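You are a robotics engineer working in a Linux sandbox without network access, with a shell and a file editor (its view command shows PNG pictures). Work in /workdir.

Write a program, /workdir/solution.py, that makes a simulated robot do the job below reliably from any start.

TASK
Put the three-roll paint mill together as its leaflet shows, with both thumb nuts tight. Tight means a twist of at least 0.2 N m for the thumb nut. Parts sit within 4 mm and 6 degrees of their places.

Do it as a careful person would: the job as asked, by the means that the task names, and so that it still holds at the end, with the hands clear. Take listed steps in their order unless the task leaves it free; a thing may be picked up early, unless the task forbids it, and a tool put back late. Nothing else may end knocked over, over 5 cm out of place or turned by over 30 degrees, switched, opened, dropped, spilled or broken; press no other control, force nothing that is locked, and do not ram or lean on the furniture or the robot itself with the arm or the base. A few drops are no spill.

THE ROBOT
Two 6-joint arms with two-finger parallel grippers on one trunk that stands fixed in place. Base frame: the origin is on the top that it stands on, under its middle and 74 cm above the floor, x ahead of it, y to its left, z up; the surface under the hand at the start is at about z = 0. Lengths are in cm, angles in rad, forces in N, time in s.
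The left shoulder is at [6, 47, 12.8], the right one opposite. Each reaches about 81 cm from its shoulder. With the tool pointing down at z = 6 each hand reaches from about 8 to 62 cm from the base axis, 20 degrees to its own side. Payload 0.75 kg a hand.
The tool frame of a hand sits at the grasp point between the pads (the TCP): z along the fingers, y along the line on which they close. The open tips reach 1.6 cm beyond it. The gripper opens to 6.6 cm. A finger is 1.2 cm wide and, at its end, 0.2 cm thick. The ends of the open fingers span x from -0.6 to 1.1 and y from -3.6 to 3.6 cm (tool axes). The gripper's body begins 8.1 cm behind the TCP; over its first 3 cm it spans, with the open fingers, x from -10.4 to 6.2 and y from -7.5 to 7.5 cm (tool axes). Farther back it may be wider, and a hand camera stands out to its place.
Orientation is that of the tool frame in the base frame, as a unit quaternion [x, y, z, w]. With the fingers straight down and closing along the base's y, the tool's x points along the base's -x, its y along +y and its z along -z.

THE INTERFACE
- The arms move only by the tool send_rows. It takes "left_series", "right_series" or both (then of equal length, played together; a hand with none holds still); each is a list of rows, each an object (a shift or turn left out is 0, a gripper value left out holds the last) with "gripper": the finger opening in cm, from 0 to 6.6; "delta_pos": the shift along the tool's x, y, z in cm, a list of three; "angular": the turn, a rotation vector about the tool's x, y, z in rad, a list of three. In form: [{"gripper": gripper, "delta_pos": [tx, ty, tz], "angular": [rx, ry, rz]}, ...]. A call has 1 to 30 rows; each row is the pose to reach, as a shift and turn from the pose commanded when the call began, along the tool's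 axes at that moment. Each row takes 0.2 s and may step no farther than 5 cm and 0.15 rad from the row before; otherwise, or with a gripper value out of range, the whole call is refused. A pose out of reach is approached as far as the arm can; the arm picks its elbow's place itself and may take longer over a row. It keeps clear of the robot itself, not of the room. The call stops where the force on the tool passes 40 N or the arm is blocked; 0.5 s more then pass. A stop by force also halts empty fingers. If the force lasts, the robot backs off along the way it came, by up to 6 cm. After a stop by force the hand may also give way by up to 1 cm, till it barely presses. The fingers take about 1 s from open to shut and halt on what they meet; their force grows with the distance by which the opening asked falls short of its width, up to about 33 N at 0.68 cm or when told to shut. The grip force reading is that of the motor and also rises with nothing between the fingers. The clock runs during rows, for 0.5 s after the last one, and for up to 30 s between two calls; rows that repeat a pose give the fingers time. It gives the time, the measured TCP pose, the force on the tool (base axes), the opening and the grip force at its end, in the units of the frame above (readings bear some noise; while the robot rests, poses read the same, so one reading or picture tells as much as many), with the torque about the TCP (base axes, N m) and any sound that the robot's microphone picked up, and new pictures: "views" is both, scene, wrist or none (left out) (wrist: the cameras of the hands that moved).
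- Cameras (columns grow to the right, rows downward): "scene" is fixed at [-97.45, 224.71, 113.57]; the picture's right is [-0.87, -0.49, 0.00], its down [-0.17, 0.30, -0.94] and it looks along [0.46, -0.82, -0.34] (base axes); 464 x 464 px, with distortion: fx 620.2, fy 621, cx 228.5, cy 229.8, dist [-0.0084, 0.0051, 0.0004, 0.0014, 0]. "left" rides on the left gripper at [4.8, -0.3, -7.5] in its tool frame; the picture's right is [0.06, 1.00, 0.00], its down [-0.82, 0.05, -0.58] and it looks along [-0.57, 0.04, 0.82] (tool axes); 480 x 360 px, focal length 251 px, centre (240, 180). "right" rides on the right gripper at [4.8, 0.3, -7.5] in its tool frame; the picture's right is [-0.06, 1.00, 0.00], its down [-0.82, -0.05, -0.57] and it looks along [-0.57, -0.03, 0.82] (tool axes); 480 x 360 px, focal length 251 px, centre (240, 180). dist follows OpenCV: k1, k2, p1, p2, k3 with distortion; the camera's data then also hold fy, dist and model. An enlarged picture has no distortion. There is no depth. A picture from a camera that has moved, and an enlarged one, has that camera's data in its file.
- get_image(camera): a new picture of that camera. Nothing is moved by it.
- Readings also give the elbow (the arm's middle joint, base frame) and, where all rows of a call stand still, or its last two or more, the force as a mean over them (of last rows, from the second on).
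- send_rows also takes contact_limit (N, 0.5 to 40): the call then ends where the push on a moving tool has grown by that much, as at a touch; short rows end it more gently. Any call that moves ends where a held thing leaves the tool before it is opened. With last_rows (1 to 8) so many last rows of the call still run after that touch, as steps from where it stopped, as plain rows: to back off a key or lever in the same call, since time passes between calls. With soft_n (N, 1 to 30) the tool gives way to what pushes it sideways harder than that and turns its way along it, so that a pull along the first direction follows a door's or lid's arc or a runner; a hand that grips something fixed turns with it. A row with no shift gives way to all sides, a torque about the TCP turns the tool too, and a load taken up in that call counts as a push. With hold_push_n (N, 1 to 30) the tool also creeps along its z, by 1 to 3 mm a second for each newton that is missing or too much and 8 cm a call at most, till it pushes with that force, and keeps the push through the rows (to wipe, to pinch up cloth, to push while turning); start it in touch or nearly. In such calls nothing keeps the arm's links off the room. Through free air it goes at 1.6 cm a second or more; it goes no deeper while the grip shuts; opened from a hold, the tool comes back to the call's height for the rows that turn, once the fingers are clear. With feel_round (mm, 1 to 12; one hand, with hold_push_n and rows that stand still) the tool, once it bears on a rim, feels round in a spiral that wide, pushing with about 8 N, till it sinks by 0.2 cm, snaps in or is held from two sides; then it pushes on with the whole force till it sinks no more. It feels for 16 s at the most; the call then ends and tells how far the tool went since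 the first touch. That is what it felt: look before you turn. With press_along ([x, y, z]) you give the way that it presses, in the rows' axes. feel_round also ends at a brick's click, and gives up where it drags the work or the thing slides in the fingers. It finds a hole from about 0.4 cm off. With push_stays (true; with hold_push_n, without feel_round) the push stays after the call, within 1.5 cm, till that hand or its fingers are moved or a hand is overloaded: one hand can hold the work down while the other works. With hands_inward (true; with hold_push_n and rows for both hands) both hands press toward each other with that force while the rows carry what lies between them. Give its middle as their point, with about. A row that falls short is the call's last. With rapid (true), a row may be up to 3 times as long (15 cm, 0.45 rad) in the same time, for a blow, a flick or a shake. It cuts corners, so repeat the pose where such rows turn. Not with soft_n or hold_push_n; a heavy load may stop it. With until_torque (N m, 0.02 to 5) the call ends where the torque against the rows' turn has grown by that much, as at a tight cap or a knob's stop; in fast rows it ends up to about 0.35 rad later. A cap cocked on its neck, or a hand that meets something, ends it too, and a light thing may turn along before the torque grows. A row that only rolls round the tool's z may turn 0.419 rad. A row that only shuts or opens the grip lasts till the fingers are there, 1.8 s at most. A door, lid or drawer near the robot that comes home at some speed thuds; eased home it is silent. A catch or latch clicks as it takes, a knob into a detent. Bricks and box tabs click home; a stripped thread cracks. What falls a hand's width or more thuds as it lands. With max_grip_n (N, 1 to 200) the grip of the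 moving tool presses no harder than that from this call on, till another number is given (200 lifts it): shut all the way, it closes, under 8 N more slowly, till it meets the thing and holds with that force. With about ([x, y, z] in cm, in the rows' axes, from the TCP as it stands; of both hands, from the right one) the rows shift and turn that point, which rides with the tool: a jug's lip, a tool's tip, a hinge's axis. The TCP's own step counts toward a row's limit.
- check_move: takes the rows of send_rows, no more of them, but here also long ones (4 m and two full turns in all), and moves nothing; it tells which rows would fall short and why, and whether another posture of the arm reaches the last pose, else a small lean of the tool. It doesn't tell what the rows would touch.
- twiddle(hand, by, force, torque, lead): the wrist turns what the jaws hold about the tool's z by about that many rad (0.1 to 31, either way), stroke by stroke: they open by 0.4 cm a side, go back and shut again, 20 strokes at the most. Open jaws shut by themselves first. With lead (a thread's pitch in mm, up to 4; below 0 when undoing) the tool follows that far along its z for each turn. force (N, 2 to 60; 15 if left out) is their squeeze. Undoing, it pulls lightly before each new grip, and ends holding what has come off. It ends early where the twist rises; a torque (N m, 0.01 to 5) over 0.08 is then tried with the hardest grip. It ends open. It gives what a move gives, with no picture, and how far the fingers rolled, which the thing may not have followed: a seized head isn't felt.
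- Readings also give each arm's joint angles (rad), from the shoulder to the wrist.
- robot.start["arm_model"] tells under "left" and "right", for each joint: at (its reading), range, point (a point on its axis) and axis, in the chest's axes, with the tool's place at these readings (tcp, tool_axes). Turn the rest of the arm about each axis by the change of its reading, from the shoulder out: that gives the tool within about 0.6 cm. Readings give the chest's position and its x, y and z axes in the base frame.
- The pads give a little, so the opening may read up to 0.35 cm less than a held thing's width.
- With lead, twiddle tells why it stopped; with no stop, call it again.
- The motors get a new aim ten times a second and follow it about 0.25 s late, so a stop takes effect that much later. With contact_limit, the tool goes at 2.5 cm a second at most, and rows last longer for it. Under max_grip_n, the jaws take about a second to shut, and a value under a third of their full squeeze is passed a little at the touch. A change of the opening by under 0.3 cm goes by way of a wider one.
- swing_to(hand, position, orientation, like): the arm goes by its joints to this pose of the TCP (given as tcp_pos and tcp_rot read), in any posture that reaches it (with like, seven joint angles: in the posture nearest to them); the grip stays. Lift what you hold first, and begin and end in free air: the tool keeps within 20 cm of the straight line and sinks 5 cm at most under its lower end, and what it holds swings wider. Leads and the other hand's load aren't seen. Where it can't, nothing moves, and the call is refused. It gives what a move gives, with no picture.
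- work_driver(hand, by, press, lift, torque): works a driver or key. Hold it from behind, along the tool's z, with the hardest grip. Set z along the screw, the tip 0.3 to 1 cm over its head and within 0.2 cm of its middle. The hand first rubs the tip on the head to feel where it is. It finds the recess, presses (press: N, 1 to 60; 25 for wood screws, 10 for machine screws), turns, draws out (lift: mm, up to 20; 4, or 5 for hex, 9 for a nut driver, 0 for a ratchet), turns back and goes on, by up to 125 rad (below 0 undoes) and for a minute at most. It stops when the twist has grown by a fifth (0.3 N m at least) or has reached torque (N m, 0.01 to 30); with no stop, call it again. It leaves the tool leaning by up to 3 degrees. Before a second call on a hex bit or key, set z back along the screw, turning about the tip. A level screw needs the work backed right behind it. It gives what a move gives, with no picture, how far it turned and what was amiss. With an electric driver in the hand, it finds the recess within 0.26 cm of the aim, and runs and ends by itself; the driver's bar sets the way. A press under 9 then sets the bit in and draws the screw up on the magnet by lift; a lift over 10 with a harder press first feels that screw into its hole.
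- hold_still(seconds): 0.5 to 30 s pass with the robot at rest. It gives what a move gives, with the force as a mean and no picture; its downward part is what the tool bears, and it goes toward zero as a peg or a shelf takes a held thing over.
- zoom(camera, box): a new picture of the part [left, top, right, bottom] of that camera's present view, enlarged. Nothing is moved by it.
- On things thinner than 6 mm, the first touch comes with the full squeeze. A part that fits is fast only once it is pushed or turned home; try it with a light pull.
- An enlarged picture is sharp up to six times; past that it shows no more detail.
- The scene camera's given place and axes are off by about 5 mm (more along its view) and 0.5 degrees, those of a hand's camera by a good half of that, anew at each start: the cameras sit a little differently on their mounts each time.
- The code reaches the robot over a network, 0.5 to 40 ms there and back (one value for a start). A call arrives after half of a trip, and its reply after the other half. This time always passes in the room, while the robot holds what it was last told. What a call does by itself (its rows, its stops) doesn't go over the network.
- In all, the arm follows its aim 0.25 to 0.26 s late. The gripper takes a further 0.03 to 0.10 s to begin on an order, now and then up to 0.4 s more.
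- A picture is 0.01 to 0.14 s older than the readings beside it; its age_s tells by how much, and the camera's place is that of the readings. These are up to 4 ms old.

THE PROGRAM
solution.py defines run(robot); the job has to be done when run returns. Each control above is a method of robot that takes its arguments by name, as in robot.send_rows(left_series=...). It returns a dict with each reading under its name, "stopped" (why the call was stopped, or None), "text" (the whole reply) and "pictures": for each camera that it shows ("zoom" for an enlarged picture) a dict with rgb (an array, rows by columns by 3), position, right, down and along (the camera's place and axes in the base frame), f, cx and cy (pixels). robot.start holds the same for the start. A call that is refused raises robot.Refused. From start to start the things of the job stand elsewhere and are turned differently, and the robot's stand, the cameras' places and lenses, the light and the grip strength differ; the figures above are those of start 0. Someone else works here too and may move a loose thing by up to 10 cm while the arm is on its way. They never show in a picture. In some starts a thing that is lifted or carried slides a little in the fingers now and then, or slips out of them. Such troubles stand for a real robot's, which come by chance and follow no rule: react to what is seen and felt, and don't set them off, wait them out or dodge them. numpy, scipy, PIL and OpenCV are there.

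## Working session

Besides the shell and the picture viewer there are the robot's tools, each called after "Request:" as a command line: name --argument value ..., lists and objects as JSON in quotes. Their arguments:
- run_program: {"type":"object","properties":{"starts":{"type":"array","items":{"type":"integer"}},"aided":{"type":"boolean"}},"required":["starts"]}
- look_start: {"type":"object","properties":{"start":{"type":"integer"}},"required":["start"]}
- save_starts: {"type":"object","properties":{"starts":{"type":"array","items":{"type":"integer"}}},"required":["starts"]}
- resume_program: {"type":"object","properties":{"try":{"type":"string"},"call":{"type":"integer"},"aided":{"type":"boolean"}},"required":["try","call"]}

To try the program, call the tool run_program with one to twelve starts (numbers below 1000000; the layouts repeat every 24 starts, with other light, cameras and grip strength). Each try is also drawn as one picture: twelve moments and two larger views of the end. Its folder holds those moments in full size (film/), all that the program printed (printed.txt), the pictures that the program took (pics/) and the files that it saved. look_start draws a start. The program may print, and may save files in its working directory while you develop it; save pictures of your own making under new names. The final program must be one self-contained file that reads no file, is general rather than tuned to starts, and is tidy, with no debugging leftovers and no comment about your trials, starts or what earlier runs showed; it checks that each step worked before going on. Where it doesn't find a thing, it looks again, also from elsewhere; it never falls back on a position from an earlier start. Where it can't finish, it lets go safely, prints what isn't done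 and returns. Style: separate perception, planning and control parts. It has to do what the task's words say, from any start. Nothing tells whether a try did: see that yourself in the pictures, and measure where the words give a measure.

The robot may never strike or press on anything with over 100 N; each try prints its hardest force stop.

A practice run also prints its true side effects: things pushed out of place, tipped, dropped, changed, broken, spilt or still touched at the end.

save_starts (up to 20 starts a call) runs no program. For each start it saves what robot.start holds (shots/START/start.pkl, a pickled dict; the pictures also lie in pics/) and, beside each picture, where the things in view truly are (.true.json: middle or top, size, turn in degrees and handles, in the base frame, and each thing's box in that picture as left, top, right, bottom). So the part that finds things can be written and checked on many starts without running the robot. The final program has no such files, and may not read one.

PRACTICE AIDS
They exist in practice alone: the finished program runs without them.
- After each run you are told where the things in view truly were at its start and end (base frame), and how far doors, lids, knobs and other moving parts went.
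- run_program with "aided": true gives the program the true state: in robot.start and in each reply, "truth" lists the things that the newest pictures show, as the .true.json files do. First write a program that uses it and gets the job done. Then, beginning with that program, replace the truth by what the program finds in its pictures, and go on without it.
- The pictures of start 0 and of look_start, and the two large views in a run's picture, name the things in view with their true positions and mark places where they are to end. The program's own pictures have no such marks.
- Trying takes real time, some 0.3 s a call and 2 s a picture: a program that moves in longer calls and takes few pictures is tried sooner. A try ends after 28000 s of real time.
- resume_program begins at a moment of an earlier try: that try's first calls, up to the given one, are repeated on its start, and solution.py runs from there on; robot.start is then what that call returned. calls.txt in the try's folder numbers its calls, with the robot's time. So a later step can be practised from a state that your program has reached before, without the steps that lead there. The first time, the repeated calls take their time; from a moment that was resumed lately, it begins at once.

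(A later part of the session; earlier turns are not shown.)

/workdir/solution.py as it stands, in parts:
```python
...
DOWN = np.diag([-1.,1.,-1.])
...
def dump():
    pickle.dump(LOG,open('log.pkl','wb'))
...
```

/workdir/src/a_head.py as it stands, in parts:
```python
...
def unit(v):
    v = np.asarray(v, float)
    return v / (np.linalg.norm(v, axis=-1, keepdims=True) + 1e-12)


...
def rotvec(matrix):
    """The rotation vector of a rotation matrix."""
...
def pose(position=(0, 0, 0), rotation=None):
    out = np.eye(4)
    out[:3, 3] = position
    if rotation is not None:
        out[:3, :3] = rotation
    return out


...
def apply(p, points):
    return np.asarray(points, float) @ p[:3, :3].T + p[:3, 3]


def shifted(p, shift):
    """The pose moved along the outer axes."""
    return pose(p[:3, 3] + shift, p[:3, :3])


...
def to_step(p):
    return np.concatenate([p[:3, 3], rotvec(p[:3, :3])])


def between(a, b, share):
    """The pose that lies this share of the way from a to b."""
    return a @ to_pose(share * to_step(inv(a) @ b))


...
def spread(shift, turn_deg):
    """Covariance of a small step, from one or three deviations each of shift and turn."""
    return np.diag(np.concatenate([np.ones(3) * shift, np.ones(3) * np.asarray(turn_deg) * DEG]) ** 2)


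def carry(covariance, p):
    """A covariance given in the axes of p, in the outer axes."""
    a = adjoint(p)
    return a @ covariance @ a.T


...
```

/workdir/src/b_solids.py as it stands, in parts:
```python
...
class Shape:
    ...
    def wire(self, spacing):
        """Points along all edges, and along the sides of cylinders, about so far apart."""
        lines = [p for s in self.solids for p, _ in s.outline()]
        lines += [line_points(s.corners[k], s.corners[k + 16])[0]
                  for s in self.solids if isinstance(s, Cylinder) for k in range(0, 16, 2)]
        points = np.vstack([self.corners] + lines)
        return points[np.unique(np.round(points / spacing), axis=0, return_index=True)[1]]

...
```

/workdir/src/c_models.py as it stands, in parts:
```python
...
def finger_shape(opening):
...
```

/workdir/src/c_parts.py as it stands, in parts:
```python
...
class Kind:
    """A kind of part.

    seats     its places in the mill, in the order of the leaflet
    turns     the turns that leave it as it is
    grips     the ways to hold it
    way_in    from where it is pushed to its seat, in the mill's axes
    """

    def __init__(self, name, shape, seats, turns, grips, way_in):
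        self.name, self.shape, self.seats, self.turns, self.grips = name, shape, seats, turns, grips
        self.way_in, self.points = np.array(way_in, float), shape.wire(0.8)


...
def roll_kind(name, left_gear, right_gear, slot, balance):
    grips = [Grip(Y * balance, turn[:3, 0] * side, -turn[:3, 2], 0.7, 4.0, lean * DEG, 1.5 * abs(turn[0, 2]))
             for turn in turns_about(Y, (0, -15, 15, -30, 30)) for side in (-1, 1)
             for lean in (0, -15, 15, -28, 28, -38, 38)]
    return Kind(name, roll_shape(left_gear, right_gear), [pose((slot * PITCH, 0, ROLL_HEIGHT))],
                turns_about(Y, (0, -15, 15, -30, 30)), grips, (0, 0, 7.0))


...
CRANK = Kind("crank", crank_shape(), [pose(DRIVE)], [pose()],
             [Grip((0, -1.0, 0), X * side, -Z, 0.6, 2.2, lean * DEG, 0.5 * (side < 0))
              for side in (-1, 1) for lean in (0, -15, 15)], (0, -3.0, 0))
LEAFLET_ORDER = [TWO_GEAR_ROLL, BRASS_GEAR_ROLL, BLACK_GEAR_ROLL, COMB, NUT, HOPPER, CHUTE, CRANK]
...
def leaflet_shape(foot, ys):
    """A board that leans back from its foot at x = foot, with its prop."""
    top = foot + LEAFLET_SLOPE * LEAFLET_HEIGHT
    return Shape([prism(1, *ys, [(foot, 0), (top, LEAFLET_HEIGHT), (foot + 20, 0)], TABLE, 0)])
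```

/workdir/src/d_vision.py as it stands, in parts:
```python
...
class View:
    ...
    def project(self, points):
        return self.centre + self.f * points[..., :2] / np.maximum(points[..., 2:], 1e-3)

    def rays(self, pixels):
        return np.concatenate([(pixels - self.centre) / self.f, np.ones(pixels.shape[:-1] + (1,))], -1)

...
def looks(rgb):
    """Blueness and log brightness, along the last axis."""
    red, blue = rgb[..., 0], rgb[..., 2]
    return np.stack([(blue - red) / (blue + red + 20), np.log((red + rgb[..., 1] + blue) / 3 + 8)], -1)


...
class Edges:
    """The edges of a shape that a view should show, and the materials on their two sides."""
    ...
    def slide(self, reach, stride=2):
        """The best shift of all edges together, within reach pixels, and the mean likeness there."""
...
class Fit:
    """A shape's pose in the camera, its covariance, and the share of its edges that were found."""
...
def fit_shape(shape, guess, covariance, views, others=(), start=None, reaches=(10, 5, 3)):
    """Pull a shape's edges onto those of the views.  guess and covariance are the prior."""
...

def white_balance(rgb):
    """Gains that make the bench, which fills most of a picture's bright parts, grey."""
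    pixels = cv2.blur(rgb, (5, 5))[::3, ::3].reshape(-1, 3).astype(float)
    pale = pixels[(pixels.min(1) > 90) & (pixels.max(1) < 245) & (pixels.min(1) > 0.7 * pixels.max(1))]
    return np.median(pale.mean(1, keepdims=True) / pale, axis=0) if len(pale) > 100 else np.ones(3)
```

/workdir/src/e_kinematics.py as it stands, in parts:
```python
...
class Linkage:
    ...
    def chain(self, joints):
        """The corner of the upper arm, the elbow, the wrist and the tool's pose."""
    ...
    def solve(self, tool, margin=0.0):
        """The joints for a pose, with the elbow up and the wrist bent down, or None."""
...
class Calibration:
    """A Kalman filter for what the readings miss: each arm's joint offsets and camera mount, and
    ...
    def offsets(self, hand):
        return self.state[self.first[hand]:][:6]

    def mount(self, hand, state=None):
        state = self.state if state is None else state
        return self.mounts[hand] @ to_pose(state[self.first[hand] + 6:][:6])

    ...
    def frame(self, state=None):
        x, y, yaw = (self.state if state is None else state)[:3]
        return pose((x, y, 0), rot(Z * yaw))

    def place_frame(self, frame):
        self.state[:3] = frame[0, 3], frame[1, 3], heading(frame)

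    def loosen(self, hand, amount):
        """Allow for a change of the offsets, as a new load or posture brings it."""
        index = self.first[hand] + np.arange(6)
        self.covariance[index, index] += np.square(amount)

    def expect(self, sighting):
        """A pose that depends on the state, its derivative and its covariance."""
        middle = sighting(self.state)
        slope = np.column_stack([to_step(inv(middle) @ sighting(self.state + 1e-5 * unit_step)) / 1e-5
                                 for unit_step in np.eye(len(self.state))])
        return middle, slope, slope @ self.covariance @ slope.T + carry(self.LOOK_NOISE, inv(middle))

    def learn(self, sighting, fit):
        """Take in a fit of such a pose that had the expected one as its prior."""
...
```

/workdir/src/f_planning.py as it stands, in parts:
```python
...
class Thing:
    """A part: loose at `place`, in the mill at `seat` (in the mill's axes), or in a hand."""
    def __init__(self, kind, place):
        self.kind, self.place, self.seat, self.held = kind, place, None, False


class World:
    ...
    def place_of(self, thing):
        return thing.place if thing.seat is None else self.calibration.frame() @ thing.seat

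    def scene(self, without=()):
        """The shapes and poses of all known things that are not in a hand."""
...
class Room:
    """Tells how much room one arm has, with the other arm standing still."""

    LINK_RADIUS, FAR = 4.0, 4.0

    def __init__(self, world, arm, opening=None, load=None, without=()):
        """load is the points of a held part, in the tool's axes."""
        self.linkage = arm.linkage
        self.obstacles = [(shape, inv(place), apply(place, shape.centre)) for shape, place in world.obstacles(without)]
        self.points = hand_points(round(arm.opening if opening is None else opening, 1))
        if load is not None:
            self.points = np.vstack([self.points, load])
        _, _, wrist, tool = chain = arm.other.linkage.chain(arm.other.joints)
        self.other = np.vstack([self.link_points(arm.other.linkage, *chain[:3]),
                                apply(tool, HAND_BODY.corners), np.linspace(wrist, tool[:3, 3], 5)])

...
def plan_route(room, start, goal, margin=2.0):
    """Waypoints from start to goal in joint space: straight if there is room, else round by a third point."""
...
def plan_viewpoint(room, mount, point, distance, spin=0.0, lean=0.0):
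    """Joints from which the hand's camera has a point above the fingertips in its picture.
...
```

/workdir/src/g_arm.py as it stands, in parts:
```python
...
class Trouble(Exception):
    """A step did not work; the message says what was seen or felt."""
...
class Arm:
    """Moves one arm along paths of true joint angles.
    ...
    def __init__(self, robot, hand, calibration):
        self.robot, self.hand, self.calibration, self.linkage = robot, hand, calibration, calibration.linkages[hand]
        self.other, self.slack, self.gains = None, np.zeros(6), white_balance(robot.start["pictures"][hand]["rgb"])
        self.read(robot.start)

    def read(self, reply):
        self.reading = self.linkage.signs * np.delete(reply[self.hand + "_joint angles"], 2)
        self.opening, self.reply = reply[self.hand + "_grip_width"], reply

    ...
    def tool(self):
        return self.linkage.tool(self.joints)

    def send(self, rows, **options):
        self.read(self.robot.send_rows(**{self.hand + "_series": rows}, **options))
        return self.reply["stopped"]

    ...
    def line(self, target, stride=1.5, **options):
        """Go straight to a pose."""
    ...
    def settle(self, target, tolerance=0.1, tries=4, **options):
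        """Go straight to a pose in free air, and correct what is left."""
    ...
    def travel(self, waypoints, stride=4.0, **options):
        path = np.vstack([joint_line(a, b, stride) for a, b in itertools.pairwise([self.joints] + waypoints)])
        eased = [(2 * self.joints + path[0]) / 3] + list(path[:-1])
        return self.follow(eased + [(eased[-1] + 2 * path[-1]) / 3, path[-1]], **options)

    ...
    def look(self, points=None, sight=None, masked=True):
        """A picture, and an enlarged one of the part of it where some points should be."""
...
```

```bash
cd /workdir && cat > src/h_eyes.py <<'E'
# ======================================================================================
# Control: looking
# ======================================================================================


class Cell:
    """Both arms and what is known of the bench: moves that keep off things, and looks."""

    def __init__(self, robot):
        self.calibration = Calibration(robot.start, ("left", "right"))
        self.world = World(self.calibration)
        self.left, self.right = self.arms = [Arm(robot, hand, self.calibration) for hand in ("left", "right")]
        self.left.other, self.right.other = self.right, self.left

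    def room(self, arm, without=()):
        return Room(self.world, arm, load=arm.load_points(), without=without)

    def go(self, arm, joints):
        route = plan_route(self.room(arm), arm.joints, joints)
        if route is None:
            raise Trouble("there is no free way for the %s arm" % arm.hand)
        stopped = arm.travel(route, 3.0 if arm.held else 4.5)
        if stopped:
            raise Trouble("the %s arm was stopped on its way: %s" % (arm.hand, stopped))

    def park(self, arm):
        joints = arm.linkage.solve(pose(arm.linkage.shoulder + (28, 0, 19), DOWN))
        if np.abs(joints - arm.joints).max() > 0.15:
            self.go(arm, joints)

    def visit(self, arm, point, distance, spin=0.0, lean=0.0):
        """Bring an arm's camera to look at a point."""
        self.park(arm.other)
        joints = plan_viewpoint(self.room(arm), self.calibration.mount(arm.hand), np.array(point), distance, spin, lean)
        if joints is None:
            raise Trouble("the %s camera can't get a view of that place" % arm.hand)
        self.go(arm, joints)

    def in_camera(self, sight, scene):
        inward = inv(sight.camera())
        return [(shape, inward @ place) for shape, place in scene]

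    def fit_fingers(self, arm):
        """Learn where the camera sits on its hand from the fingertips in its picture."""
        fingers = finger_shape(round(arm.opening, 1))
        sight = arm.look(apply(arm.tool, fingers.corners[fingers.corners[:, 2] > 0]), masked=False)

        def sighting(state):
            return inv(self.calibration.mount(arm.hand, state))

        guess, _, doubt = self.calibration.expect(sighting)
        fit = fit_shape(fingers, guess, doubt, sight.views, reaches=(14, 8, 4))
        if fit.score > 0.4:
            self.calibration.learn(sighting, fit)
        return fit

    def fit_frame(self, arm, sight, least=0.45):
        """Learn the arm's errors from a sight of the frame.  Returns whether the frame was seen."""
        def sighting(state):
            return inv(sight.camera(state)) @ self.calibration.frame(state)

        self.calibration.loosen(arm.hand, Calibration.DRIFT)
        guess, _, doubt = self.calibration.expect(sighting)
        others = self.in_camera(sight, self.world.scene([FRAME]) + arm.load_scene())
        fit = seek_shape(FRAME, guess, doubt, sight.views, others)
        if fit.score > least and fit.count > 40:
            self.calibration.learn(sighting, fit)
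            return True
        return False

    def calibrate(self, arm):
        seen = 0
        for spin, lean in ((0, 0), (1.6, 0.3), (-1.6, 0.3), (0.4, 0.55), (-0.8, -0.3), (2.4, 0), (0, 0.3)):
            self.visit(arm, apply(self.calibration.frame(), (0, 0, 5)), 27, spin, lean)
            seen += self.fit_frame(arm, arm.look())
            if seen == 5:
                return
        if seen < 3:
            raise Trouble("the %s camera does not find the frame" % arm.hand)

    def fit_thing(self, sight, kind, place, doubt, without=()):
        """A part's pose from a sight, given where it should be and the doubt in that."""
        camera, _, camera_doubt = self.calibration.expect(sight.camera)
        guess = inv(camera) @ place
        others = self.in_camera(sight, self.world.scene(without))
        fit = seek_shape(kind.shape, guess, doubt + carry(camera_doubt, inv(guess)), sight.views, others)
        fit.place = camera @ fit.place
        return fit
E
python3 - <<'E'
p='/workdir/src/g_arm.py'; s=open(p).read()
s=s.replace("""        self.read(robot.start)
""","""        self.held, self.in_hand = None, None
        self.read(robot.start)
""")
s=s.replace("""    def send(self, rows""","""    def load_points(self):
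        return apply(self.in_hand, self.held.kind.points) if self.held else None

    def load_scene(self):
        return [(self.held.kind.shape, self.tool @ self.in_hand)] if self.held else []

    def send(self, rows""")
open(p,'w').write(s)
p='/workdir/src/d_vision.py'; s=open(p).read()
s=s.replace("def white_balance(rgb):",'''def seek_shape(shape, guess, covariance, views, others=(), turns=(pose(),)):
    """fit_shape for a guess that may be far off: first slide the edges over the first view."""
    view, centre = views[0], apply(guess, shape.centre)
    doubt = carry(covariance, pose(-shape.centre))
    reach = 2.5 * view.f / np.linalg.norm(centre) * np.sqrt(np.linalg.eigvalsh(doubt[:3, :3]).max())
    if reach < 5 and len(turns) == 1:
        return fit_shape(shape, guess, covariance, views, others, reaches=(7, 4, 3))
    starts = []
    for turn in turns:
        place = guess @ pose(shape.centre) @ turn @ pose(-shape.centre)
        edges = Edges(shape, place, view, others if reach < 12 else (), spacing=6.0)
        if len(edges) >= 8:
            shift, score = edges.slide(2 * int(np.clip(reach / 2, 2, 18)))
            before, after = unit(view.rays(view.project(centre) + np.array([(0, 0), shift])))
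            starts.append((score, pose(rotation=rot(np.cross(before, after))) @ place))
    fits = [fit_shape(shape, guess, covariance, views, others, start, (8, 5, 3))
            for _, start in sorted(starts, key=lambda start: -start[0])[:2]]
    return max(fits, key=lambda fit: fit.score, default=Fit(guess, covariance))


def white_balance(rgb):''')
open(p,'w').write(s)
E
cat > dev/build.py <<'E'
import sys,glob
src=''.join(open(f).read().rstrip('\n')+'\n\n\n' for f in sorted(glob.glob('/workdir/src/*.py'))).rstrip('\n')+'\n'
for f in sys.argv[1:]: src+='\n\n'+open('/workdir/dev/'+f+'.py').read()
open('/workdir/solution.py','w').write(src)
E
cat > dev/rec.py <<'E'
import pickle, time, traceback
np.set_printoptions(suppress=True, precision=2, linewidth=200)
LOG=[]; TRUTH={}; NOTES=[]
class Recorder:
    def __init__(s, robot):
        s._r=robot; s.start=robot.start; s.Refused=robot.Refused; s._keep('start',{},robot.start)
    def _keep(s,name,kw,r):
        d={k:v for k,v in r.items() if k!='pictures'}
        d['pictures']={c:{k:v for k,v in p.items() if k!='rgb'} for c,p in (r.get('pictures') or {}).items()}
        LOG.append((name,kw,d))
        for t in r.get('truth') or []:
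            c=np.array(t['centre']); L=TRUTH.setdefault(t['name'],[])
            if t['name'] in('bearing comb','thumb nut'): L[:]=[o for o in L if np.linalg.norm(c-o['centre'])>1.5]+[t]
            else: L[:]=[t]
    def __getattr__(s,name):
        def call(**kw):
            r=getattr(s._r,name)(**kw); s._keep(name,kw,r); return r
        return call
def note(tag,**kw): NOTES.append((len(LOG)-1,tag,kw))
TRUE_NAMES={'two-gear roll':'two-gear roll','brass-gear roll':'brass-gear roll','black-gear roll':'black-gear roll','bearing comb':'bearing comb','thumb nut':'thumb nut','hopper':'steel hopper','apron chute':'steel apron chute','crank':'roll mill crank'}
def true_pose(kind,t):
    return pose(t['centre'],rot(Z*np.radians(t['yaw']+(90 if kind is not CRANK else -90))))@pose(-kind.shape.centre)
def last_truth(kind,near=None):
    L=[t for t in LOG[-1][2].get('truth') or [] if t['name']==TRUE_NAMES[kind.name]]
    if near is not None: L.sort(key=lambda t:np.linalg.norm(np.array(t['centre'])-near))
    return L[0] if L else None
def fmt(p): return '%s %s'%(p[:3,3],np.degrees(rotvec(p[:3,:3])).round(1))
def recorded(f):
    def run(robot):
        t=time.process_time()
        try: f(Recorder(robot))
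        except Exception: print(traceback.format_exc()[-900:])
        finally: pickle.dump((LOG,NOTES),open('log.pkl','wb')); print('cpu %.0f'%(time.process_time()-t))
    return run
E
cat > dev/x1.py <<'E'
_seek=seek_shape
def seek_shape(shape,guess,cov,views,others=(),**kw):
    f=_seek(shape,guess,cov,views,others,**kw); d=to_step(inv(guess)@f.place)
    print('   fit %.2f n%d'%(f.score,f.count),d[:3],np.degrees(d[3:]).round(1)); return f
def boot(robot):
    c=Cell(robot)
    for arm in c.arms:
        f=c.fit_fingers(arm); print(arm.hand,'fingers',round(f.score,2),c.calibration.state[c.calibration.first[arm.hand]+6:][:3])
    c.calibration.place_frame(pose((33.5,TRUTH['roll mill crank'][0]['centre'][1]+30 if 'roll mill crank' in TRUTH else -4,0))); c.world.frame_found=True
    c.calibration.covariance[:3,:3]=np.diag([0.5,0.5,0.02])**2
    for arm in c.arms:
        c.calibrate(arm); print(arm.hand,np.degrees(c.calibration.offsets(arm.hand)),c.calibration.state[:3])
    return c
@recorded
def run(robot):
    c=boot(robot)
    for arm in c.arms: print(arm.hand,np.degrees(c.calibration.offsets(arm.hand)),c.calibration.state[c.calibration.first[arm.hand]+6:][:3])
    arm=c.right
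    for p in ((30,-20,15),(30,-20,8),(31,-20,8),(31,-19.7,8),(31,-19.7,12),(33,-8,16),(33,-8,14)):
        T=pose(p,rot(Z*1.57)@DOWN); e=[]
        for k in range(4):
            arm.line(T); e.append((arm.tool[:3,3]-p))
        print(p,*e)
E
python3 dev/build.py rec x1 && python3 -c "import solution"
```

```text
(no output)
```

Request:
run_program --starts '[0]' --aided true

```text
start 0: the program ran to its end; ended at 92 s after 58 calls; force stops 0; side effects: none; picture: runs/011_start0/film.png
truly, at the start (base frame, cm): two-gear roll middle [34.9, 17.5, 3.4], turned -90.0 degrees; brass-gear roll middle [16.3, 6.5, 2.3], turned -59.0 degrees; black-gear roll middle [20.3, 23.2, 2.0], turned -116.0 degrees; bearing comb middle [14.8, -24.5, 1.9], turned -96.0 degrees; bearing comb middle [46.4, -25.5, 1.9], turned -5.0 degrees; steel hopper middle [33.6, -22.6, 2.0], turned -108.0 degrees; steel apron chute middle [45.0, -43.0, 0.9], turned 86.0 degrees; roll mill crank middle [33.4, -34.0, 5.1], turned 90.0 degrees; thumb nut middle [49.7, -2.7, 0.8], turned 137.0 degrees; thumb nut middle [25.7, -23.3, 0.8], turned 88.0 degrees; piston middle [32.4, 32.5, 4.1], turned -90.0 degrees; palm knob middle [23.9, 34.0, 1.2], turned 90.0 degrees; steel barrel middle [33.4, 40.5, 3.1], turned -90.0 degrees; leaflet middle [64.8, -10.5, 13.3], turned -90.0 degrees; brass screw cap middle [24.4, 41.0, 0.8], turned 90.0 degrees
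truly, at the end (base frame, cm): two-gear roll middle [34.9, 17.5, 3.4], turned -90.0 degrees; brass-gear roll middle [16.3, 6.5, 2.3], turned -59.0 degrees; black-gear roll middle [20.3, 23.2, 2.0], turned -116.0 degrees; bearing comb middle [14.8, -24.5, 1.9], turned -96.0 degrees; bearing comb middle [46.4, -25.5, 1.9], turned -5.0 degrees; steel hopper middle [33.6, -22.6, 2.0], turned -108.0 degrees; steel apron chute middle [45.0, -43.0, 0.9], turned 86.0 degrees; roll mill crank middle [33.4, -34.0, 5.1], turned 90.0 degrees; thumb nut middle [49.7, -2.7, 0.8], turned 137.0 degrees; thumb nut middle [25.7, -23.3, 0.8], turned 88.0 degrees; steel barrel middle [33.4, 40.5, 3.1], turned -90.0 degrees; leaflet middle [64.8, -10.5, 13.3], turned -90.0 degrees; brass screw cap middle [24.4, 41.0, 0.8], turned 90.0 degrees; piston middle [32.4, 32.5, 4.1], turned -90.0 degrees; palm knob middle [23.9, 34.0, 1.2], turned 90.0 degrees; leaflet middle [59.8, 53.0, 13.3], turned -90.0 degrees
left fingers 0.88 [-0.05  0.1   0.39]
right fingers 0.83 [-0.18  0.02 -0.04]
   fit 0.78 n685 [ 0.75  0.94 -0.16] [ 1.8 -1.5 -0.9]
   fit 0.79 n582 [ 0.04 -0.27  0.13] [-0.4 -0.2 -0.1]
   fit 0.79 n588 [ 0.1   0.06 -0.06] [ 0.2 -0.1  0. ]
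   fit 0.78 n653 [-0.03  0.03 -0.07] [ 0.1  0.1 -0.1]
   fit 0.80 n676 [ 0.02 -0.04 -0.01] [-0.  -0.1 -0. ]
left [ 0.39  0.28 -0.31 -2.27 -0.72 -0.33] [33.62 -4.32 -0.  ]
   fit 0.78 n586 [-0.93  1.55  0.22] [2.5 0.5 1.6]
   fit 0.83 n590 [0.24 0.23 0.05] [ 0.2 -0.3 -0.2]
   fit 0.76 n655 [-0.08  0.04 -0.08] [0.  0.1 0. ]
   fit 0.84 n749 [ 0.07 -0.03 -0.03] [-0.  -0.  -0.1]
   fit 0.76 n653 [-0.06  0.01  0.04] [0.  0.  0.1]
right [-0.01  0.28 -0.27 -1.98  1.92  1.55] [33.32 -4.49 -0.01]
left [ 0.07  0.29 -0.31 -2.29 -0.72 -0.27] [-0.06  0.1   0.41]
right [-0.01  0.28 -0.27 -1.98  1.92  1.55] [-0.18  0.05 -0.03]
(30, -20, 15) [0.05 0.07 0.15] [-0.01 -0.1  -0.09] [-0.07 -0.11 -0.23] [-0.15 -0.03  0.06]
(30, -20, 8) [0.15 0.14 0.14] [0.04 0.02 0.02] [0.11 0.02 0.02] [-0.15 -0.03 -0.16]
(31, -20, 8) [-0.15 -0.17 -0.14] [ 0.06  0.06 -0.04] [0.04 0.09 0.03] [-0.05 -0.12  0.03]
(31, -19.7, 8) [-0.01 -0.16 -0.1 ] [ 0.09  0.15 -0.03] [ 0.01  0.14 -0.  ] [0.08 0.15 0.19]
(31, -19.7, 12) [-0.05 -0.2  -0.09] [-0.02 -0.06  0.13] [-0.02 -0.01 -0.01] [ 0.02  0.04 -0.01]
(33, -8, 16) [ 0.07 -0.03 -0.  ] [ 0.01  0.05 -0.08] [-0.05  0.04 -0.08] [-0.    0.15  0.08]
(33, -8, 14) [0.08 0.01 0.32] [-0.1   0.   -0.31] [-0.15 -0.1  -0.1 ] [-0.08 -0.08 -0.1 ]
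cpu 2
```

```bash
cd /workdir && python3 - <<'E'
import pickle,numpy as np
np.set_printoptions(suppress=True,linewidth=200,precision=1)
out=pickle.load(open('runs/009_start8/log.pkl','rb'))
q0=out[0][3]
for o in out[36:]: print(o[0],((o[2]-o[3])*1000).round().astype(int),((o[3]-q0)*1000).round().astype(int),np.array(o[6]))
E
```

```text
st [ -8 -10  -9   2   7   7] [-25 -25 -22 -37 -38 -33] [ 2.6  3.4 -0.6]
st [-5 -7 -6  0 10 10] [-25 -25 -22 -32 -38 -33] [2.5 3.7 0.2]
st [-2 -4 -3  1 10 13] [-25 -25 -22 -30 -35 -33] [ 2.8  3.  -0.3]
st [ 1 -1 -5 -1  6 16] [-25 -25 -17 -25 -28 -33] [-1.1 -2.3 -0.6]
st [ 0  2 -6  2  9 14] [-21 -25 -13 -25 -28 -28] [-0.6 -2.7 -2.2]
st [ 1  5 -4  0  5 13] [-19 -25 -12 -20 -21 -24] [-1.8 -2.9  0.2]
st [ 3  8 -7  3 15 13] [-18 -25  -6 -20 -28 -21] [3.1 3.8 2.3]
st [ 2 11 -7  4 13 10] [-14 -25  -3 -18 -23 -15] [ 1.  -0.4  2. ]
st [ 2 14 -6  5 12 13] [-11 -25  -1 -16 -19 -15] [1.8 0.7 2.3]
st [-1 17 -8  6 17  9] [ -5 -25   4 -14 -21  -8] [0.9 0.6 2.4]
st [ 2 11 -7  1  8 12] [ -5 -16   6  -6  -9  -8] [-1.4 -3.6 -0.3]
st [ 2 12 -5  2  7 10] [ -2 -14   7  -4  -5  -3] [-1.7 -3.3 -0.5]
st [ 1 13 -2  3  7 11] [  2 -12   7  -2  -2  -1] [-0.8 -2.4  1.1]
st [ 1 13 -3  4 11 11] [ 5 -9 11  0 -3  2] [1.2 0.  2.4]
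st [ 4  9 -3  0  7 12] [ 5 -2 14  7  4  4] [-2.3 -4.2  0.5]
st [ 0 12 -4  2 12 12] [12 -2 18  8  2  7] [ 0.4 -0.7  1.3]
st [-1 10 -1  5  8  9] [16  3 18  8  9 13] [-0.8 -1.6  1.3]
st [ 1 13 -3  6 11  7] [17  3 23 10  9 18] [1.7 1.1 3.7]
st [ 0 14 -4  7 16 10] [21  5 27 12  7 18] [0.9 0.2 2.6]
st [ 3  8 -2  3  8 12] [21 14 28 19 18 19] [-2.  -4.4 -0.3]
st [ 3 11  1  5 11 13] [24 14 28 20 18 21] [ 0.  -0.7  2.2]
st [ 0 11  0  8  9 11] [30 17 32 20 23 26] [1.6 0.9 2.1]
st [ 3  5  3  4  2 12] [30 26 32 27 33 28] [-1.3 -3.5 -1. ]
st [ 1  6 -1  5  8 11] [35 28 39 29 30 32] [-0.6 -2.4  0.7]
hold [ 1  6 -1  5  5 11] [35 28 39 29 33 32] [-1.  -3.2 -0.3]
hold [-1  6 -1  3  5 11] [37 28 39 31 33 32] [-1.3 -2.4  0.2]
hold [-1  6 -1  3  5 11] [37 28 39 31 33 32] [-0.7 -1.7  0. ]
big2 [-10 -19 -12   2   2   0] [ -4   3   0 -18 -14  -7] [ 0.6  2.  -2.8]
big2 [-1 13  1  5 10 15] [37 21 37 29 28 28] [1.3 0.2 2.3]
big4 [-10 -18  -9   0   2   7] [ -4   2  -3 -16 -14 -14] [-0.2 -1.5 -4.3]
big4 [ 1  8 11  7  5 13] [35 26 27 27 33 30] [1.9 1.2 2.4]
big10 [-10 -16 -14  -2   5   5] [ -4   0   2 -14 -17 -12] [ 0.8  0.9 -3.1]
big10 [-1 11  4  7  6 11] [37 23 34 27 32 32] [1.9 0.9 2.6]
rev0.03 [-11 -17  -6   1   1   2] [17 21 14  3  7 11] [ 0.5  1.8 -3.7]
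rev0.03 [-6 13 -1  8 12  8] [42 21 39 26 26 35] [0.6 1.4 3. ]
rev0.02 [-12  -7  -5   2  -1   2] [28 21 23 12 19 21] [-3.2 -5.1 -2.8]
rev0.02 [-2 10  6  5  6 13] [38 24 32 29 32 30] [1.2 1.5 2.8]
rev0.015 [-9 -9 -9 -3 -2  7] [30 28 32 22 25 21] [-2.3 -1.6 -3.9]
rev0.015 [ 3  6  4  3  5 18] [33 28 34 31 33 25] [1.2 0.5 2.6]
```

```bash
cd /workdir && python3 - <<'E'
p='/workdir/src/f_planning.py'; s=open(p).read()
s=s.replace('''    """Tells how much room one arm has, with the other arm standing still."""''','''    """Tells how much room one arm has, with the other arm at `beside`, or else parked."""''')
s=s.replace("load=None, without=()):","load=None, without=(), beside=None):")
s=s.replace("arm.other.linkage.chain(arm.other.joints)","arm.other.linkage.chain(arm.other.parking if beside is None else beside)")
s+='''

HOVER = 6.0


def slant(tool):
    return np.arccos(np.clip(-tool[2, 2], -1, 1))


def line_room(room, start, end, count=4):
    """The least room on a straight move; far below zero where it is out of reach."""
    path = [room.linkage.solve(between(start, end, share), 0.06) for share in np.linspace(0, 1, count)]
    return -9.0 if any(joints is None for joints in path) else min(map(room, path))


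class Transfer:
    """How a part gets to its seat: by which arm and grip, opened how wide, turned how, and let
    go how far short of the seat (where the fingers have no room there)."""

    def __init__(self, arm, grip, opening, seat, short):
        self.arm, self.grip, self.opening, self.seat, self.short = arm, grip, opening, seat, short


def plan_take(world, arm, thing, grip):
    """The best opening with which to come at a part, and what a lack of room costs; or None."""
    tool = world.place_of(thing) @ grip.tool
    best = None
    for spare in (2.0, 1.4, 0.9):
        opening = min(FULL_OPENING, grip.width + spare)
        room = Room(world, arm, opening, without=[thing])
        least = min(line_room(room, tool, tool @ pose(-Z * HOVER)), line_room(room, tool, tool @ pose(thing.way_out @ tool[:3, :3]), 3))
        cost = 2 * max(0, 0.5 - least) + 0.3 * (2.0 - spare)
        if least > 0.05 and (best is None or cost < best[1]):
            best = opening, cost
        if least >= 0.5 or least < -1:
            break
    return best


def plan_put(world, arm, thing, grip, seat):
    """How far short of a seat the part has to be let go; None if the hand can't put it there."""
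    frame, kind = world.calibration.frame(), thing.kind
    tool, way = frame @ seat @ grip.tool, frame[:3, :3] @ kind.way_in
    room = Room(world, arm, grip.width + RELEASE, without=[thing])
    for short in np.arange(0, kind.fall + 0.01, 0.1):
        end = shifted(tool, short * unit(way))
        joints = arm.linkage.solve(end, 0.06)
        if joints is not None and room(joints) > -0.05:
            least = min(line_room(room, end, shifted(tool, way)), line_room(room, end, end @ pose(-Z * HOVER)))
            return short if least > -0.05 else None
    return None


RELEASE = 0.5


def plan_transfer(world, arms, thing, seat):
    """The cheapest way for one hand to take a part and put it in a seat, or None."""
    kind, choices = thing.kind, []
    for arm, grip in itertools.product(arms, kind.grips):
        take = world.place_of(thing) @ grip.tool
        if arm.linkage.solve(take, 0.06) is not None:
            for turn in kind.turns:
                put = world.calibration.frame() @ seat @ turn @ grip.tool
                joints = arm.linkage.solve(put, 0.06)
                if joints is not None:
                    choices.append((grip.cost + slant(take) + slant(put) + 0.05 * abs(joints[5]), arm, grip, seat @ turn))
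    best, least, takes = None, np.inf, {}
    for cost, arm, grip, turned in sorted(choices, key=lambda choice: choice[0]):
        if cost >= least:
            break
        if (arm, grip) not in takes:
            takes[arm, grip] = plan_take(world, arm, thing, grip)
        if takes[arm, grip] and cost + takes[arm, grip][1] < least:
            short = plan_put(world, arm, thing, grip, turned)
            if short is not None and cost + takes[arm, grip][1] + 0.5 * short < least:
                best, least = Transfer(arm, grip, takes[arm, grip][0], turned, short), cost + takes[arm, grip][1] + 0.5 * short
    return best
'''
s=s.replace("""        self.kind, self.place, self.seat, self.held = kind, place, None, False
""","""        self.kind, self.place, self.seat, self.held = kind, place, None, False
        self.way_out = place[:3, :3] @ kind.way_in if kind is CRANK else Z * 5.0
""")
open(p,'w').write(s)
p='/workdir/src/g_arm.py'; s=open(p).read()
s=s.replace("""        self.held, self.in_hand = None, None
""","""        self.held, self.in_hand = None, None
        self.parking = self.linkage.solve(pose(self.linkage.shoulder + (28, 0, 19), DOWN))
""")
open(p,'w').write(s)
p='/workdir/src/h_eyes.py'; s=open(p).read()
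s=s.replace("""load=arm.load_points(), without=without)""","""load=arm.load_points(), without=without, beside=arm.other.joints)""")
s=s.replace("""        joints = arm.linkage.solve(pose(arm.linkage.shoulder + (28, 0, 19), DOWN))
        if np.abs(joints - arm.joints).max() > 0.15:
            self.go(arm, joints)""","""        if np.abs(arm.parking - arm.joints).max() > 0.15:
            self.go(arm, arm.parking)""")
open(p,'w').write(s)
p='/workdir/src/c_parts.py'; s=open(p).read()
s=s.replace("grips, way_in):","grips, way_in, fall=0.0):").replace("        self.way_in, self.points = np.array(way_in, float), shape.wire(0.8)","        self.way_in, self.fall, self.points = np.array(way_in, float), fall, shape.wire(0.8)")
s=s.replace("""    way_in    from where it is pushed to its seat, in the mill's axes
""","""    way_in    from where it is pushed to its seat, in the mill's axes
    fall      how far above its seat it may be let go
""").replace("grips, (0, 0, 7.0))","grips, (0, 0, 7.0), 1.9)")
open(p,'w').write(s)
E
cat > dev/x2.py <<'E'
def setup(c,done=0):
    for kind in LEAFLET_ORDER:
        for t in TRUTH.get(TRUE_NAMES[kind.name],[]):
            th=Thing(kind,true_pose(kind,t)); c.world.things.append(th)
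            if kind is CRANK: c.world.post=th.place.copy()
            local=inv(c.calibration.frame())@th.place
            for s in kind.seats:
                if np.linalg.norm(local[:3,3]-s[:3,3])<1.2: th.seat=s
    L=[t for t in TRUTH['leaflet']][0]
    c.world.leaflet=leaflet_shape(55,(-32,11))
def level(kind,p):
    if 'roll' in kind.name:
        x=unit(np.cross(p[:3,1],Z)); return pose(p[:3,3],np.column_stack([x,p[:3,1],np.cross(x,p[:3,1])]))
    return p
def measure(c,arm,th,doubt):
    s=arm.look(apply(th.place,th.kind.shape.corners)); f=c.fit_thing(s,th.kind,th.place,doubt,[th]); th.place=level(th.kind,f.place); note('thing',kind=th.kind.name,place=th.place); return f
def fit_held(c,arm,doubt):
    th=arm.held; s=arm.look(apply(arm.tool@arm.in_hand,th.kind.shape.corners)); M=c.calibration.mount(arm.hand)
    f=seek_shape(th.kind.shape,inv(M)@arm.in_hand,doubt,s.views,c.in_camera(s,c.world.scene()))
    note('held',kind=th.kind.name,place=f.place,guess=inv(M)@arm.in_hand,M=M,opening=arm.opening,cam=s.camera(),frame=c.calibration.frame())
    arm.in_hand=M@f.place; return s
def status(tag,arm,th=None):
    t=last_truth(th.kind,(arm.tool@arm.in_hand)[:3,3] if arm.held else th.place[:3,3]) if th else None
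    est=apply(arm.tool@arm.in_hand,th.kind.shape.centre) if arm.held else ''
    print(tag,'w',arm.opening,'F',arm.reply[arm.hand+'_wrist_force'],'est',est,'true',t and (t['centre'],t['yaw'],t['tilt']),arm.reply['stopped'] or '')
def take(c,th,seat):
    tr=plan_transfer(c.world,c.arms,th,seat); arm,grip=tr.arm,tr.grip
    print(th.kind.name,arm.hand,'grip',fmt(grip.tool@pose(rotation=DOWN)),'open',tr.opening,'short',tr.short,'turn',np.degrees(rotvec(tr.seat[:3,:3])))
    c.park(arm.other); arm.grip(6.6)
    c.go(arm,arm.linkage.solve(th.place@grip.tool@pose(-Z*HOVER)))
    measure(c,arm,th,spread((0.5,0.5,0.2),(2,2,3)))
    arm.settle(th.place@grip.tool@pose(-Z*3),opening=tr.opening,tolerance=0.15)
    arm.settle(th.place@grip.tool,tolerance=0.15,tries=3)
    print(' off',(inv(th.place@grip.tool)@arm.tool)[:3,3])
    arm.grip(0); arm.held,th.held=th,True
    arm.in_hand=inv(grip.tool); off=(inv(arm.tool)@th.place@grip.tool)[:3,3]*[1,0,1]; arm.in_hand=shifted(arm.in_hand,off)
    arm.line(shifted(arm.tool,th.way_out))
    c.calibration.loosen(arm.hand,0.3*DEG)
    fit_held(c,arm,carry(spread((0.15,0.07,0.15),(1.5,3,1.5)),inv(arm.in_hand))); status(' lifted',arm,th)
    return tr
def bring(c,tr):
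    arm=tr.arm; th=arm.held; F=c.calibration.frame; way=F()[:3,:3]@th.kind.way_in
    goal=lambda:F()@tr.seat@inv(arm.in_hand)
    look=shifted(goal(),way+Z*4); look=look@pose(X*2)
    c.go(arm,arm.linkage.solve(look))
    s=fit_held(c,arm,carry(spread((0.1,0.05,0.1),(1,2,1)),inv(arm.in_hand)))
    s=arm.look(); print(' frame',c.fit_frame(arm,s,0.3)); status(' above',arm,th)
    arm.settle(shifted(goal(),way)); s=arm.look(); print(' frame',c.fit_frame(arm,s,0.3)); status(' hover',arm,th)
    return goal,unit(way)
def leave(c,tr):
    arm=tr.arm; th=arm.held
    arm.grip(tr.grip.width+RELEASE); arm.held,th.held=None,False; th.seat=tr.seat; th.place=c.world.place_of(th)
    arm.line(arm.tool@pose(-Z*HOVER)); arm.grip(6.6); c.calibration.loosen(arm.hand,0.3*DEG); s=arm.look(); status(' left',arm,th); c.fit_frame(arm,s,0.3)
def simple(c,kind,seat,heights):
    th=[t for t in c.world.things if t.kind is kind and t.seat is None][0]
    tr=take(c,th,seat); arm=tr.arm; goal,way=bring(c,tr)
    for h in heights:
        if h>0: arm.settle(shifted(goal(),way*max(h,tr.short)),tries=3 if h==heights[0] else 1,pressing=h!=heights[0])
        else: arm.line(shifted(goal(),way*(h+tr.short)),pressing=True)
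        arm.look(); status(' h%.1f'%h+' off %s'%(arm.tool[:3,3]-goal()[:3,3]),arm,th) if 0 else print('  h',h,'off',arm.tool[:3,3]-goal()[:3,3],'F',arm.reply[arm.hand+'_wrist_force'],(last_truth(kind,goal()[:3,3]) or {}).get('centre'))
    leave(c,tr)
E
cat > dev/x3.py <<'E'
@recorded
def run(robot):
    global seek_shape
    loud=seek_shape; seek_shape=_seek; c=boot(robot); seek_shape=loud
    c.visit(c.right,(35,-28,0),40); c.right.look(); c.visit(c.right,(15,-25,0),40); c.right.look()
    setup(c)
    for kind in LEAFLET_ORDER[:3]: simple(c,kind,kind.seats[0],(5.5,3.3,2.0,-0.3))
    c.park(c.left); c.park(c.right)
E
python3 - <<'E'
s=open('/workdir/dev/x1.py').read(); s=s[:s.index('@recorded')]; open('/workdir/dev/x1.py','w').write(s)
E
python3 dev/build.py rec x1 x2 x3 && python3 -c "import solution"
```

```text
(no output)
```

Request:
run_program --starts '[0]' --aided true

```text
start 0: the program ran to its end; ended at 196 s after 151 calls; force stops 0; side effects: none; picture: runs/012_start0/film.png
truly, at the start (base frame, cm): two-gear roll middle [34.9, 17.5, 3.4], turned -90.0 degrees; brass-gear roll middle [16.3, 6.5, 2.3], turned -59.0 degrees; black-gear roll middle [20.3, 23.2, 2.0], turned -116.0 degrees; bearing comb middle [14.8, -24.5, 1.9], turned -96.0 degrees; bearing comb middle [46.4, -25.5, 1.9], turned -5.0 degrees; steel hopper middle [33.6, -22.6, 2.0], turned -108.0 degrees; steel apron chute middle [45.0, -43.0, 0.9], turned 86.0 degrees; roll mill crank middle [33.4, -34.0, 5.1], turned 90.0 degrees; thumb nut middle [49.7, -2.7, 0.8], turned 137.0 degrees; thumb nut middle [25.7, -23.3, 0.8], turned 88.0 degrees; piston middle [32.4, 32.5, 4.1], turned -90.0 degrees; palm knob middle [23.9, 34.0, 1.2], turned 90.0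 degrees; steel barrel middle [33.4, 40.5, 3.1], turned -90.0 degrees; leaflet middle [64.8, -10.5, 13.3], turned -90.0 degrees; brass screw cap middle [24.4, 41.0, 0.8], turned 90.0 degrees
truly, at the end (base frame, cm): two-gear roll middle [33.5, -4.2, 7.3], turned -90.0 degrees; brass-gear roll middle [37.5, -4.5, 7.3], turned -90.0 degrees; black-gear roll middle [29.3, -3.6, 7.3], turned -90.0 degrees; bearing comb middle [14.8, -24.5, 1.9], turned -96.0 degrees; bearing comb middle [46.4, -25.5, 1.9], turned -5.0 degrees; steel hopper middle [33.6, -22.6, 2.0], turned -108.0 degrees; steel apron chute middle [45.0, -43.0, 0.9], turned 86.0 degrees; roll mill crank middle [33.4, -34.0, 5.1], turned 90.0 degrees; thumb nut middle [49.7, -2.7, 0.8], turned 137.0 degrees; thumb nut middle [25.7, -23.3, 0.8], turned 88.0 degrees; steel barrel middle [33.4, 40.5, 3.1], turned -90.0 degrees; brass screw cap middle [24.4, 41.0, 0.8], turned 90.0 degrees; piston middle [32.4, 32.5, 4.1], turned -90.0 degrees; palm knob middle [23.9, 34.0, 1.2], turned 90.0 degrees; leaflet middle [59.8, 53.0, 13.3], turned -90.0 degrees; brass nozzle middle [23.9, 69.2, 2.9], turned -90.0 degrees
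10.5]
  h 2.0 off [-0.1  -0.03  2.04] F [6.3, -17.2, -2.3] [33.4, -4.1, 9.3]
  h -0.3 off [-0.05 -0.04  0.17] F [2.8, -10.8, 5.0] [33.4, -4.2, 7.3]
 left w 6.59 F [3.7, -8.9, -0.2] est  true ([33.4, -4.2, 7.3], -90.0, 11) 
   fit 0.86 n428 [-0.03  0.07 -0.01] [ 0.2  0.1 -0. ]
brass-gear roll right grip [ 0.  -0.7  0.9] [ 0.  0. 90.] open 6.0 short 1.8 turn [0. 0. 0.]
   fit 0.66 n424 [-0.26 -0.51 -0.28] [-4.8  0.  -0.3]
 off [ 0.05  0.   -0.08]
   fit 0.71 n402 [-0.01 -0.03  0.17] [ 0.4  0.1 -0.6]
 lifted w 3.92 F [-0.1, 1.0, -8.0] est [16.24  5.47  5.7 ] true ([16.2, 6.0, 5.7], -60.0, 8) 
   fit 0.72 n404 [-0.01 -0.01  0.02] [-0.1  0.   0.3]
   fit 0.68 n386 [ 0.04 -0.02  0.02] [-0.1 -0.   0.1]
 frame True
 above w 3.92 F [8.2, 10.5, -2.3] est [37.36 -7.2  18.06] true ([37.5, -6.5, 18.1], -90.0, 7) 
   fit 0.76 n193 [ 0.   -0.01  0.02] [0. 0. 0.]
 frame True
 hover w 3.92 F [0.6, 0.0, -6.8] est [37.28 -5.09 14.05] true ([37.5, -4.4, 14.1], -90.0, 9) 
  h 5.5 off [ 0.11 -0.08  5.75] F [3.7, 5.6, -6.9] [37.6, -4.5, 13.0]
  h 3.3 off [ 0.25 -0.03  3.78] F [1.3, 2.0, -1.9] [37.7, -4.4, 11.1]
  h 2.0 off [ 0.14 -0.04  2.83] F [-0.4, 0.1, -0.4] [37.6, -4.4, 10.1]
  h -0.3 off [ 0.03 -0.01  2.19] F [-2.0, -2.6, -2.3] [37.5, -4.4, 9.5]
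 left w 6.59 F [-5.0, -8.4, -2.5] est  true ([37.5, -4.5, 7.3], -90.0, 11) 
   fit 0.75 n342 [-0.02  0.07  0.01] [ 0.1 -0.1  0. ]
black-gear roll left grip [0.  0.3 0.9] [  0.   0. -90.] open 6.0 short 0.5 turn [  0. -30.   0.]
   fit 0.53 n409 [ 0.71 -0.02 -0.31] [ 0.1 -0.  -0.1]
 off [ 0.07 -0.02  0.12]
   fit 0.70 n298 [-0.02 -0.17  0.16] [-1.8  0.1 -1. ]
 lifted w 3.92 F [0.0, 0.5, -8.1] est [20.59 23.24  6.49] true ([20.4, 23.4, 6.7], -116.0, 8) 
   fit 0.73 n306 [-0.02  0.06  0.11] [ 1.6  0.1 -0. ]
   fit 0.78 n219 [ 0.08 -0.04  0.06] [-0.1 -0.2  0. ]
 frame True
 above w 3.92 F [-1.8, 10.0, -5.5] est [28.99 -1.89 17.75] true ([29.1, -1.6, 17.8], -89.0, 22) 
   fit 0.75 n220 [-0.03  0.04  0.01] [-0.1  0.1  0.1]
 frame True
 hover w 3.92 F [0.4, -2.0, -9.0] est [29.08 -3.71 13.6 ] true ([29.2, -3.4, 13.7], -90.0, 23) 
  h 5.5 off [-0.12  0.1   5.55] F [-2.5, 5.4, -3.3] [29.2, -3.4, 12.7]
  h 3.3 off [ 0.13 -0.01  3.27] F [-1.2, 1.6, -0.9] [29.5, -3.6, 10.5]
  h 2.0 off [-0.07 -0.07  2.2 ] F [0.1, 0.2, 0.0] [29.3, -3.6, 9.4]
  h -0.3 off [-0.18 -0.11  0.97] F [-3.4, -2.4, 10.5] [29.3, -3.6, 8.1]
 left w 6.59 F [1.3, -2.1, -2.4] est  true ([29.3, -3.6, 7.3], -90.0, 4) 
   fit 0.73 n379 [ 0.06 -0.04  0.02] [-0.1 -0.   0. ]
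cpu 6
```

View /workdir/runs/012_start0/film.png

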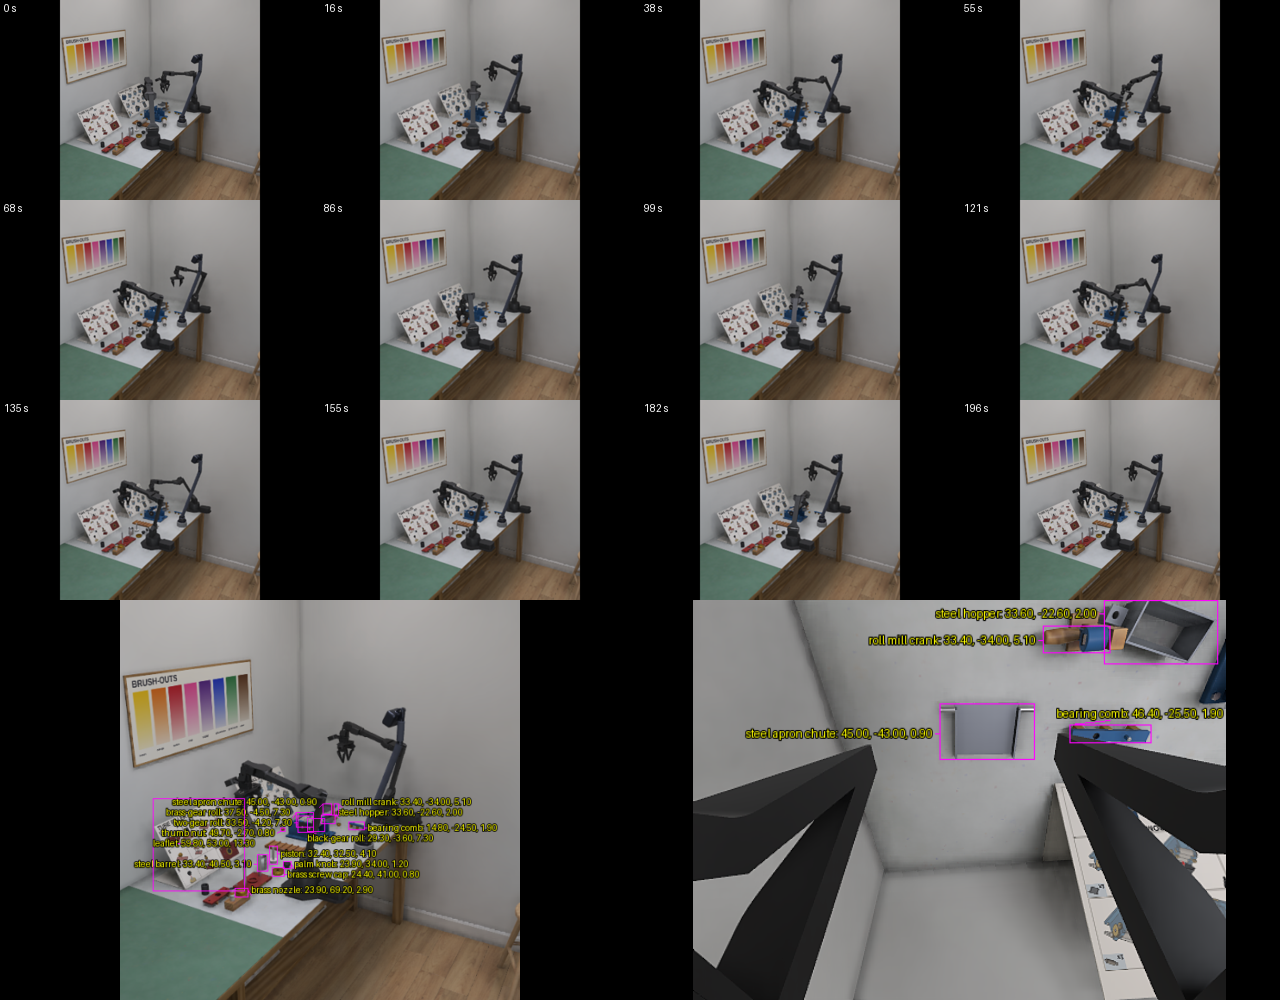

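```bash
cd /workdir && head -22 runs/012_start0/printed.txt
```

```text
left fingers 0.88 [-0.05  0.1   0.39]
right fingers 0.83 [-0.18  0.02 -0.04]
left [ 0.41  0.07  0.1  -2.22 -0.86 -0.29] [33.57 -4.2  -0.01]
right [ 0.09  0.15 -0.07 -1.93  1.92  1.63] [33.18 -4.48 -0.01]
two-gear roll left grip [0.  0.4 0.9] [  0.   0. -90.] open 6.0 short 0.0 turn [  0. -15.   0.]
   fit 0.75 n441 [-0.05 -0.43 -0.05] [ 0.4  0.  -0.8]
 off [-0.01 -0.08  0.17]
   fit 0.69 n330 [-0.   -0.07 -0.09] [-0.9 -0.  -0.4]
 lifted w 3.92 F [0.1, -0.1, -7.8] est [34.65 17.28  7.64] true ([34.6, 17.8, 7.8], -90.0, 1) 
   fit 0.75 n329 [-0.02  0.13  0.08] [0.4 0.1 0.5]
   fit 0.73 n239 [ 0.02 -0.06  0.15] [-0.2  0.   0.1]
 frame True
 above w 3.92 F [-3.8, 10.7, -6.3] est [33.12 -2.47 18.13] true ([33.3, -2.1, 18.2], -89.0, 16) 
   fit 0.86 n199 [-0.   -0.03 -0.04] [ 0.  -0.1 -0. ]
 frame True
 hover w 3.92 F [4.7, -11.6, -3.0] est [33.26 -4.42 14.08] true ([33.5, -4.0, 14.1], -90.0, 15) 
  h 5.5 off [0.05 0.07 5.51] F [7.6, -19.0, -1.6] [33.5, -4.1, 12.7]
  h 3.3 off [-0.06  0.01  3.3 ] F [7.1, -13.6, -3.6] [33.4, -4.1, 10.5]
  h 2.0 off [-0.1  -0.03  2.04] F [6.3, -17.2, -2.3] [33.4, -4.1, 9.3]
  h -0.3 off [-0.05 -0.04  0.17] F [2.8, -10.8, 5.0] [33.4, -4.2, 7.3]
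 left w 6.59 F [3.7, -8.9, -0.2] est  true ([33.4, -4.2, 7.3], -90.0, 11) 
   fit 0.86 n428 [-0.03  0.07 -0.01] [ 0.2  0.1 -0. ]
```

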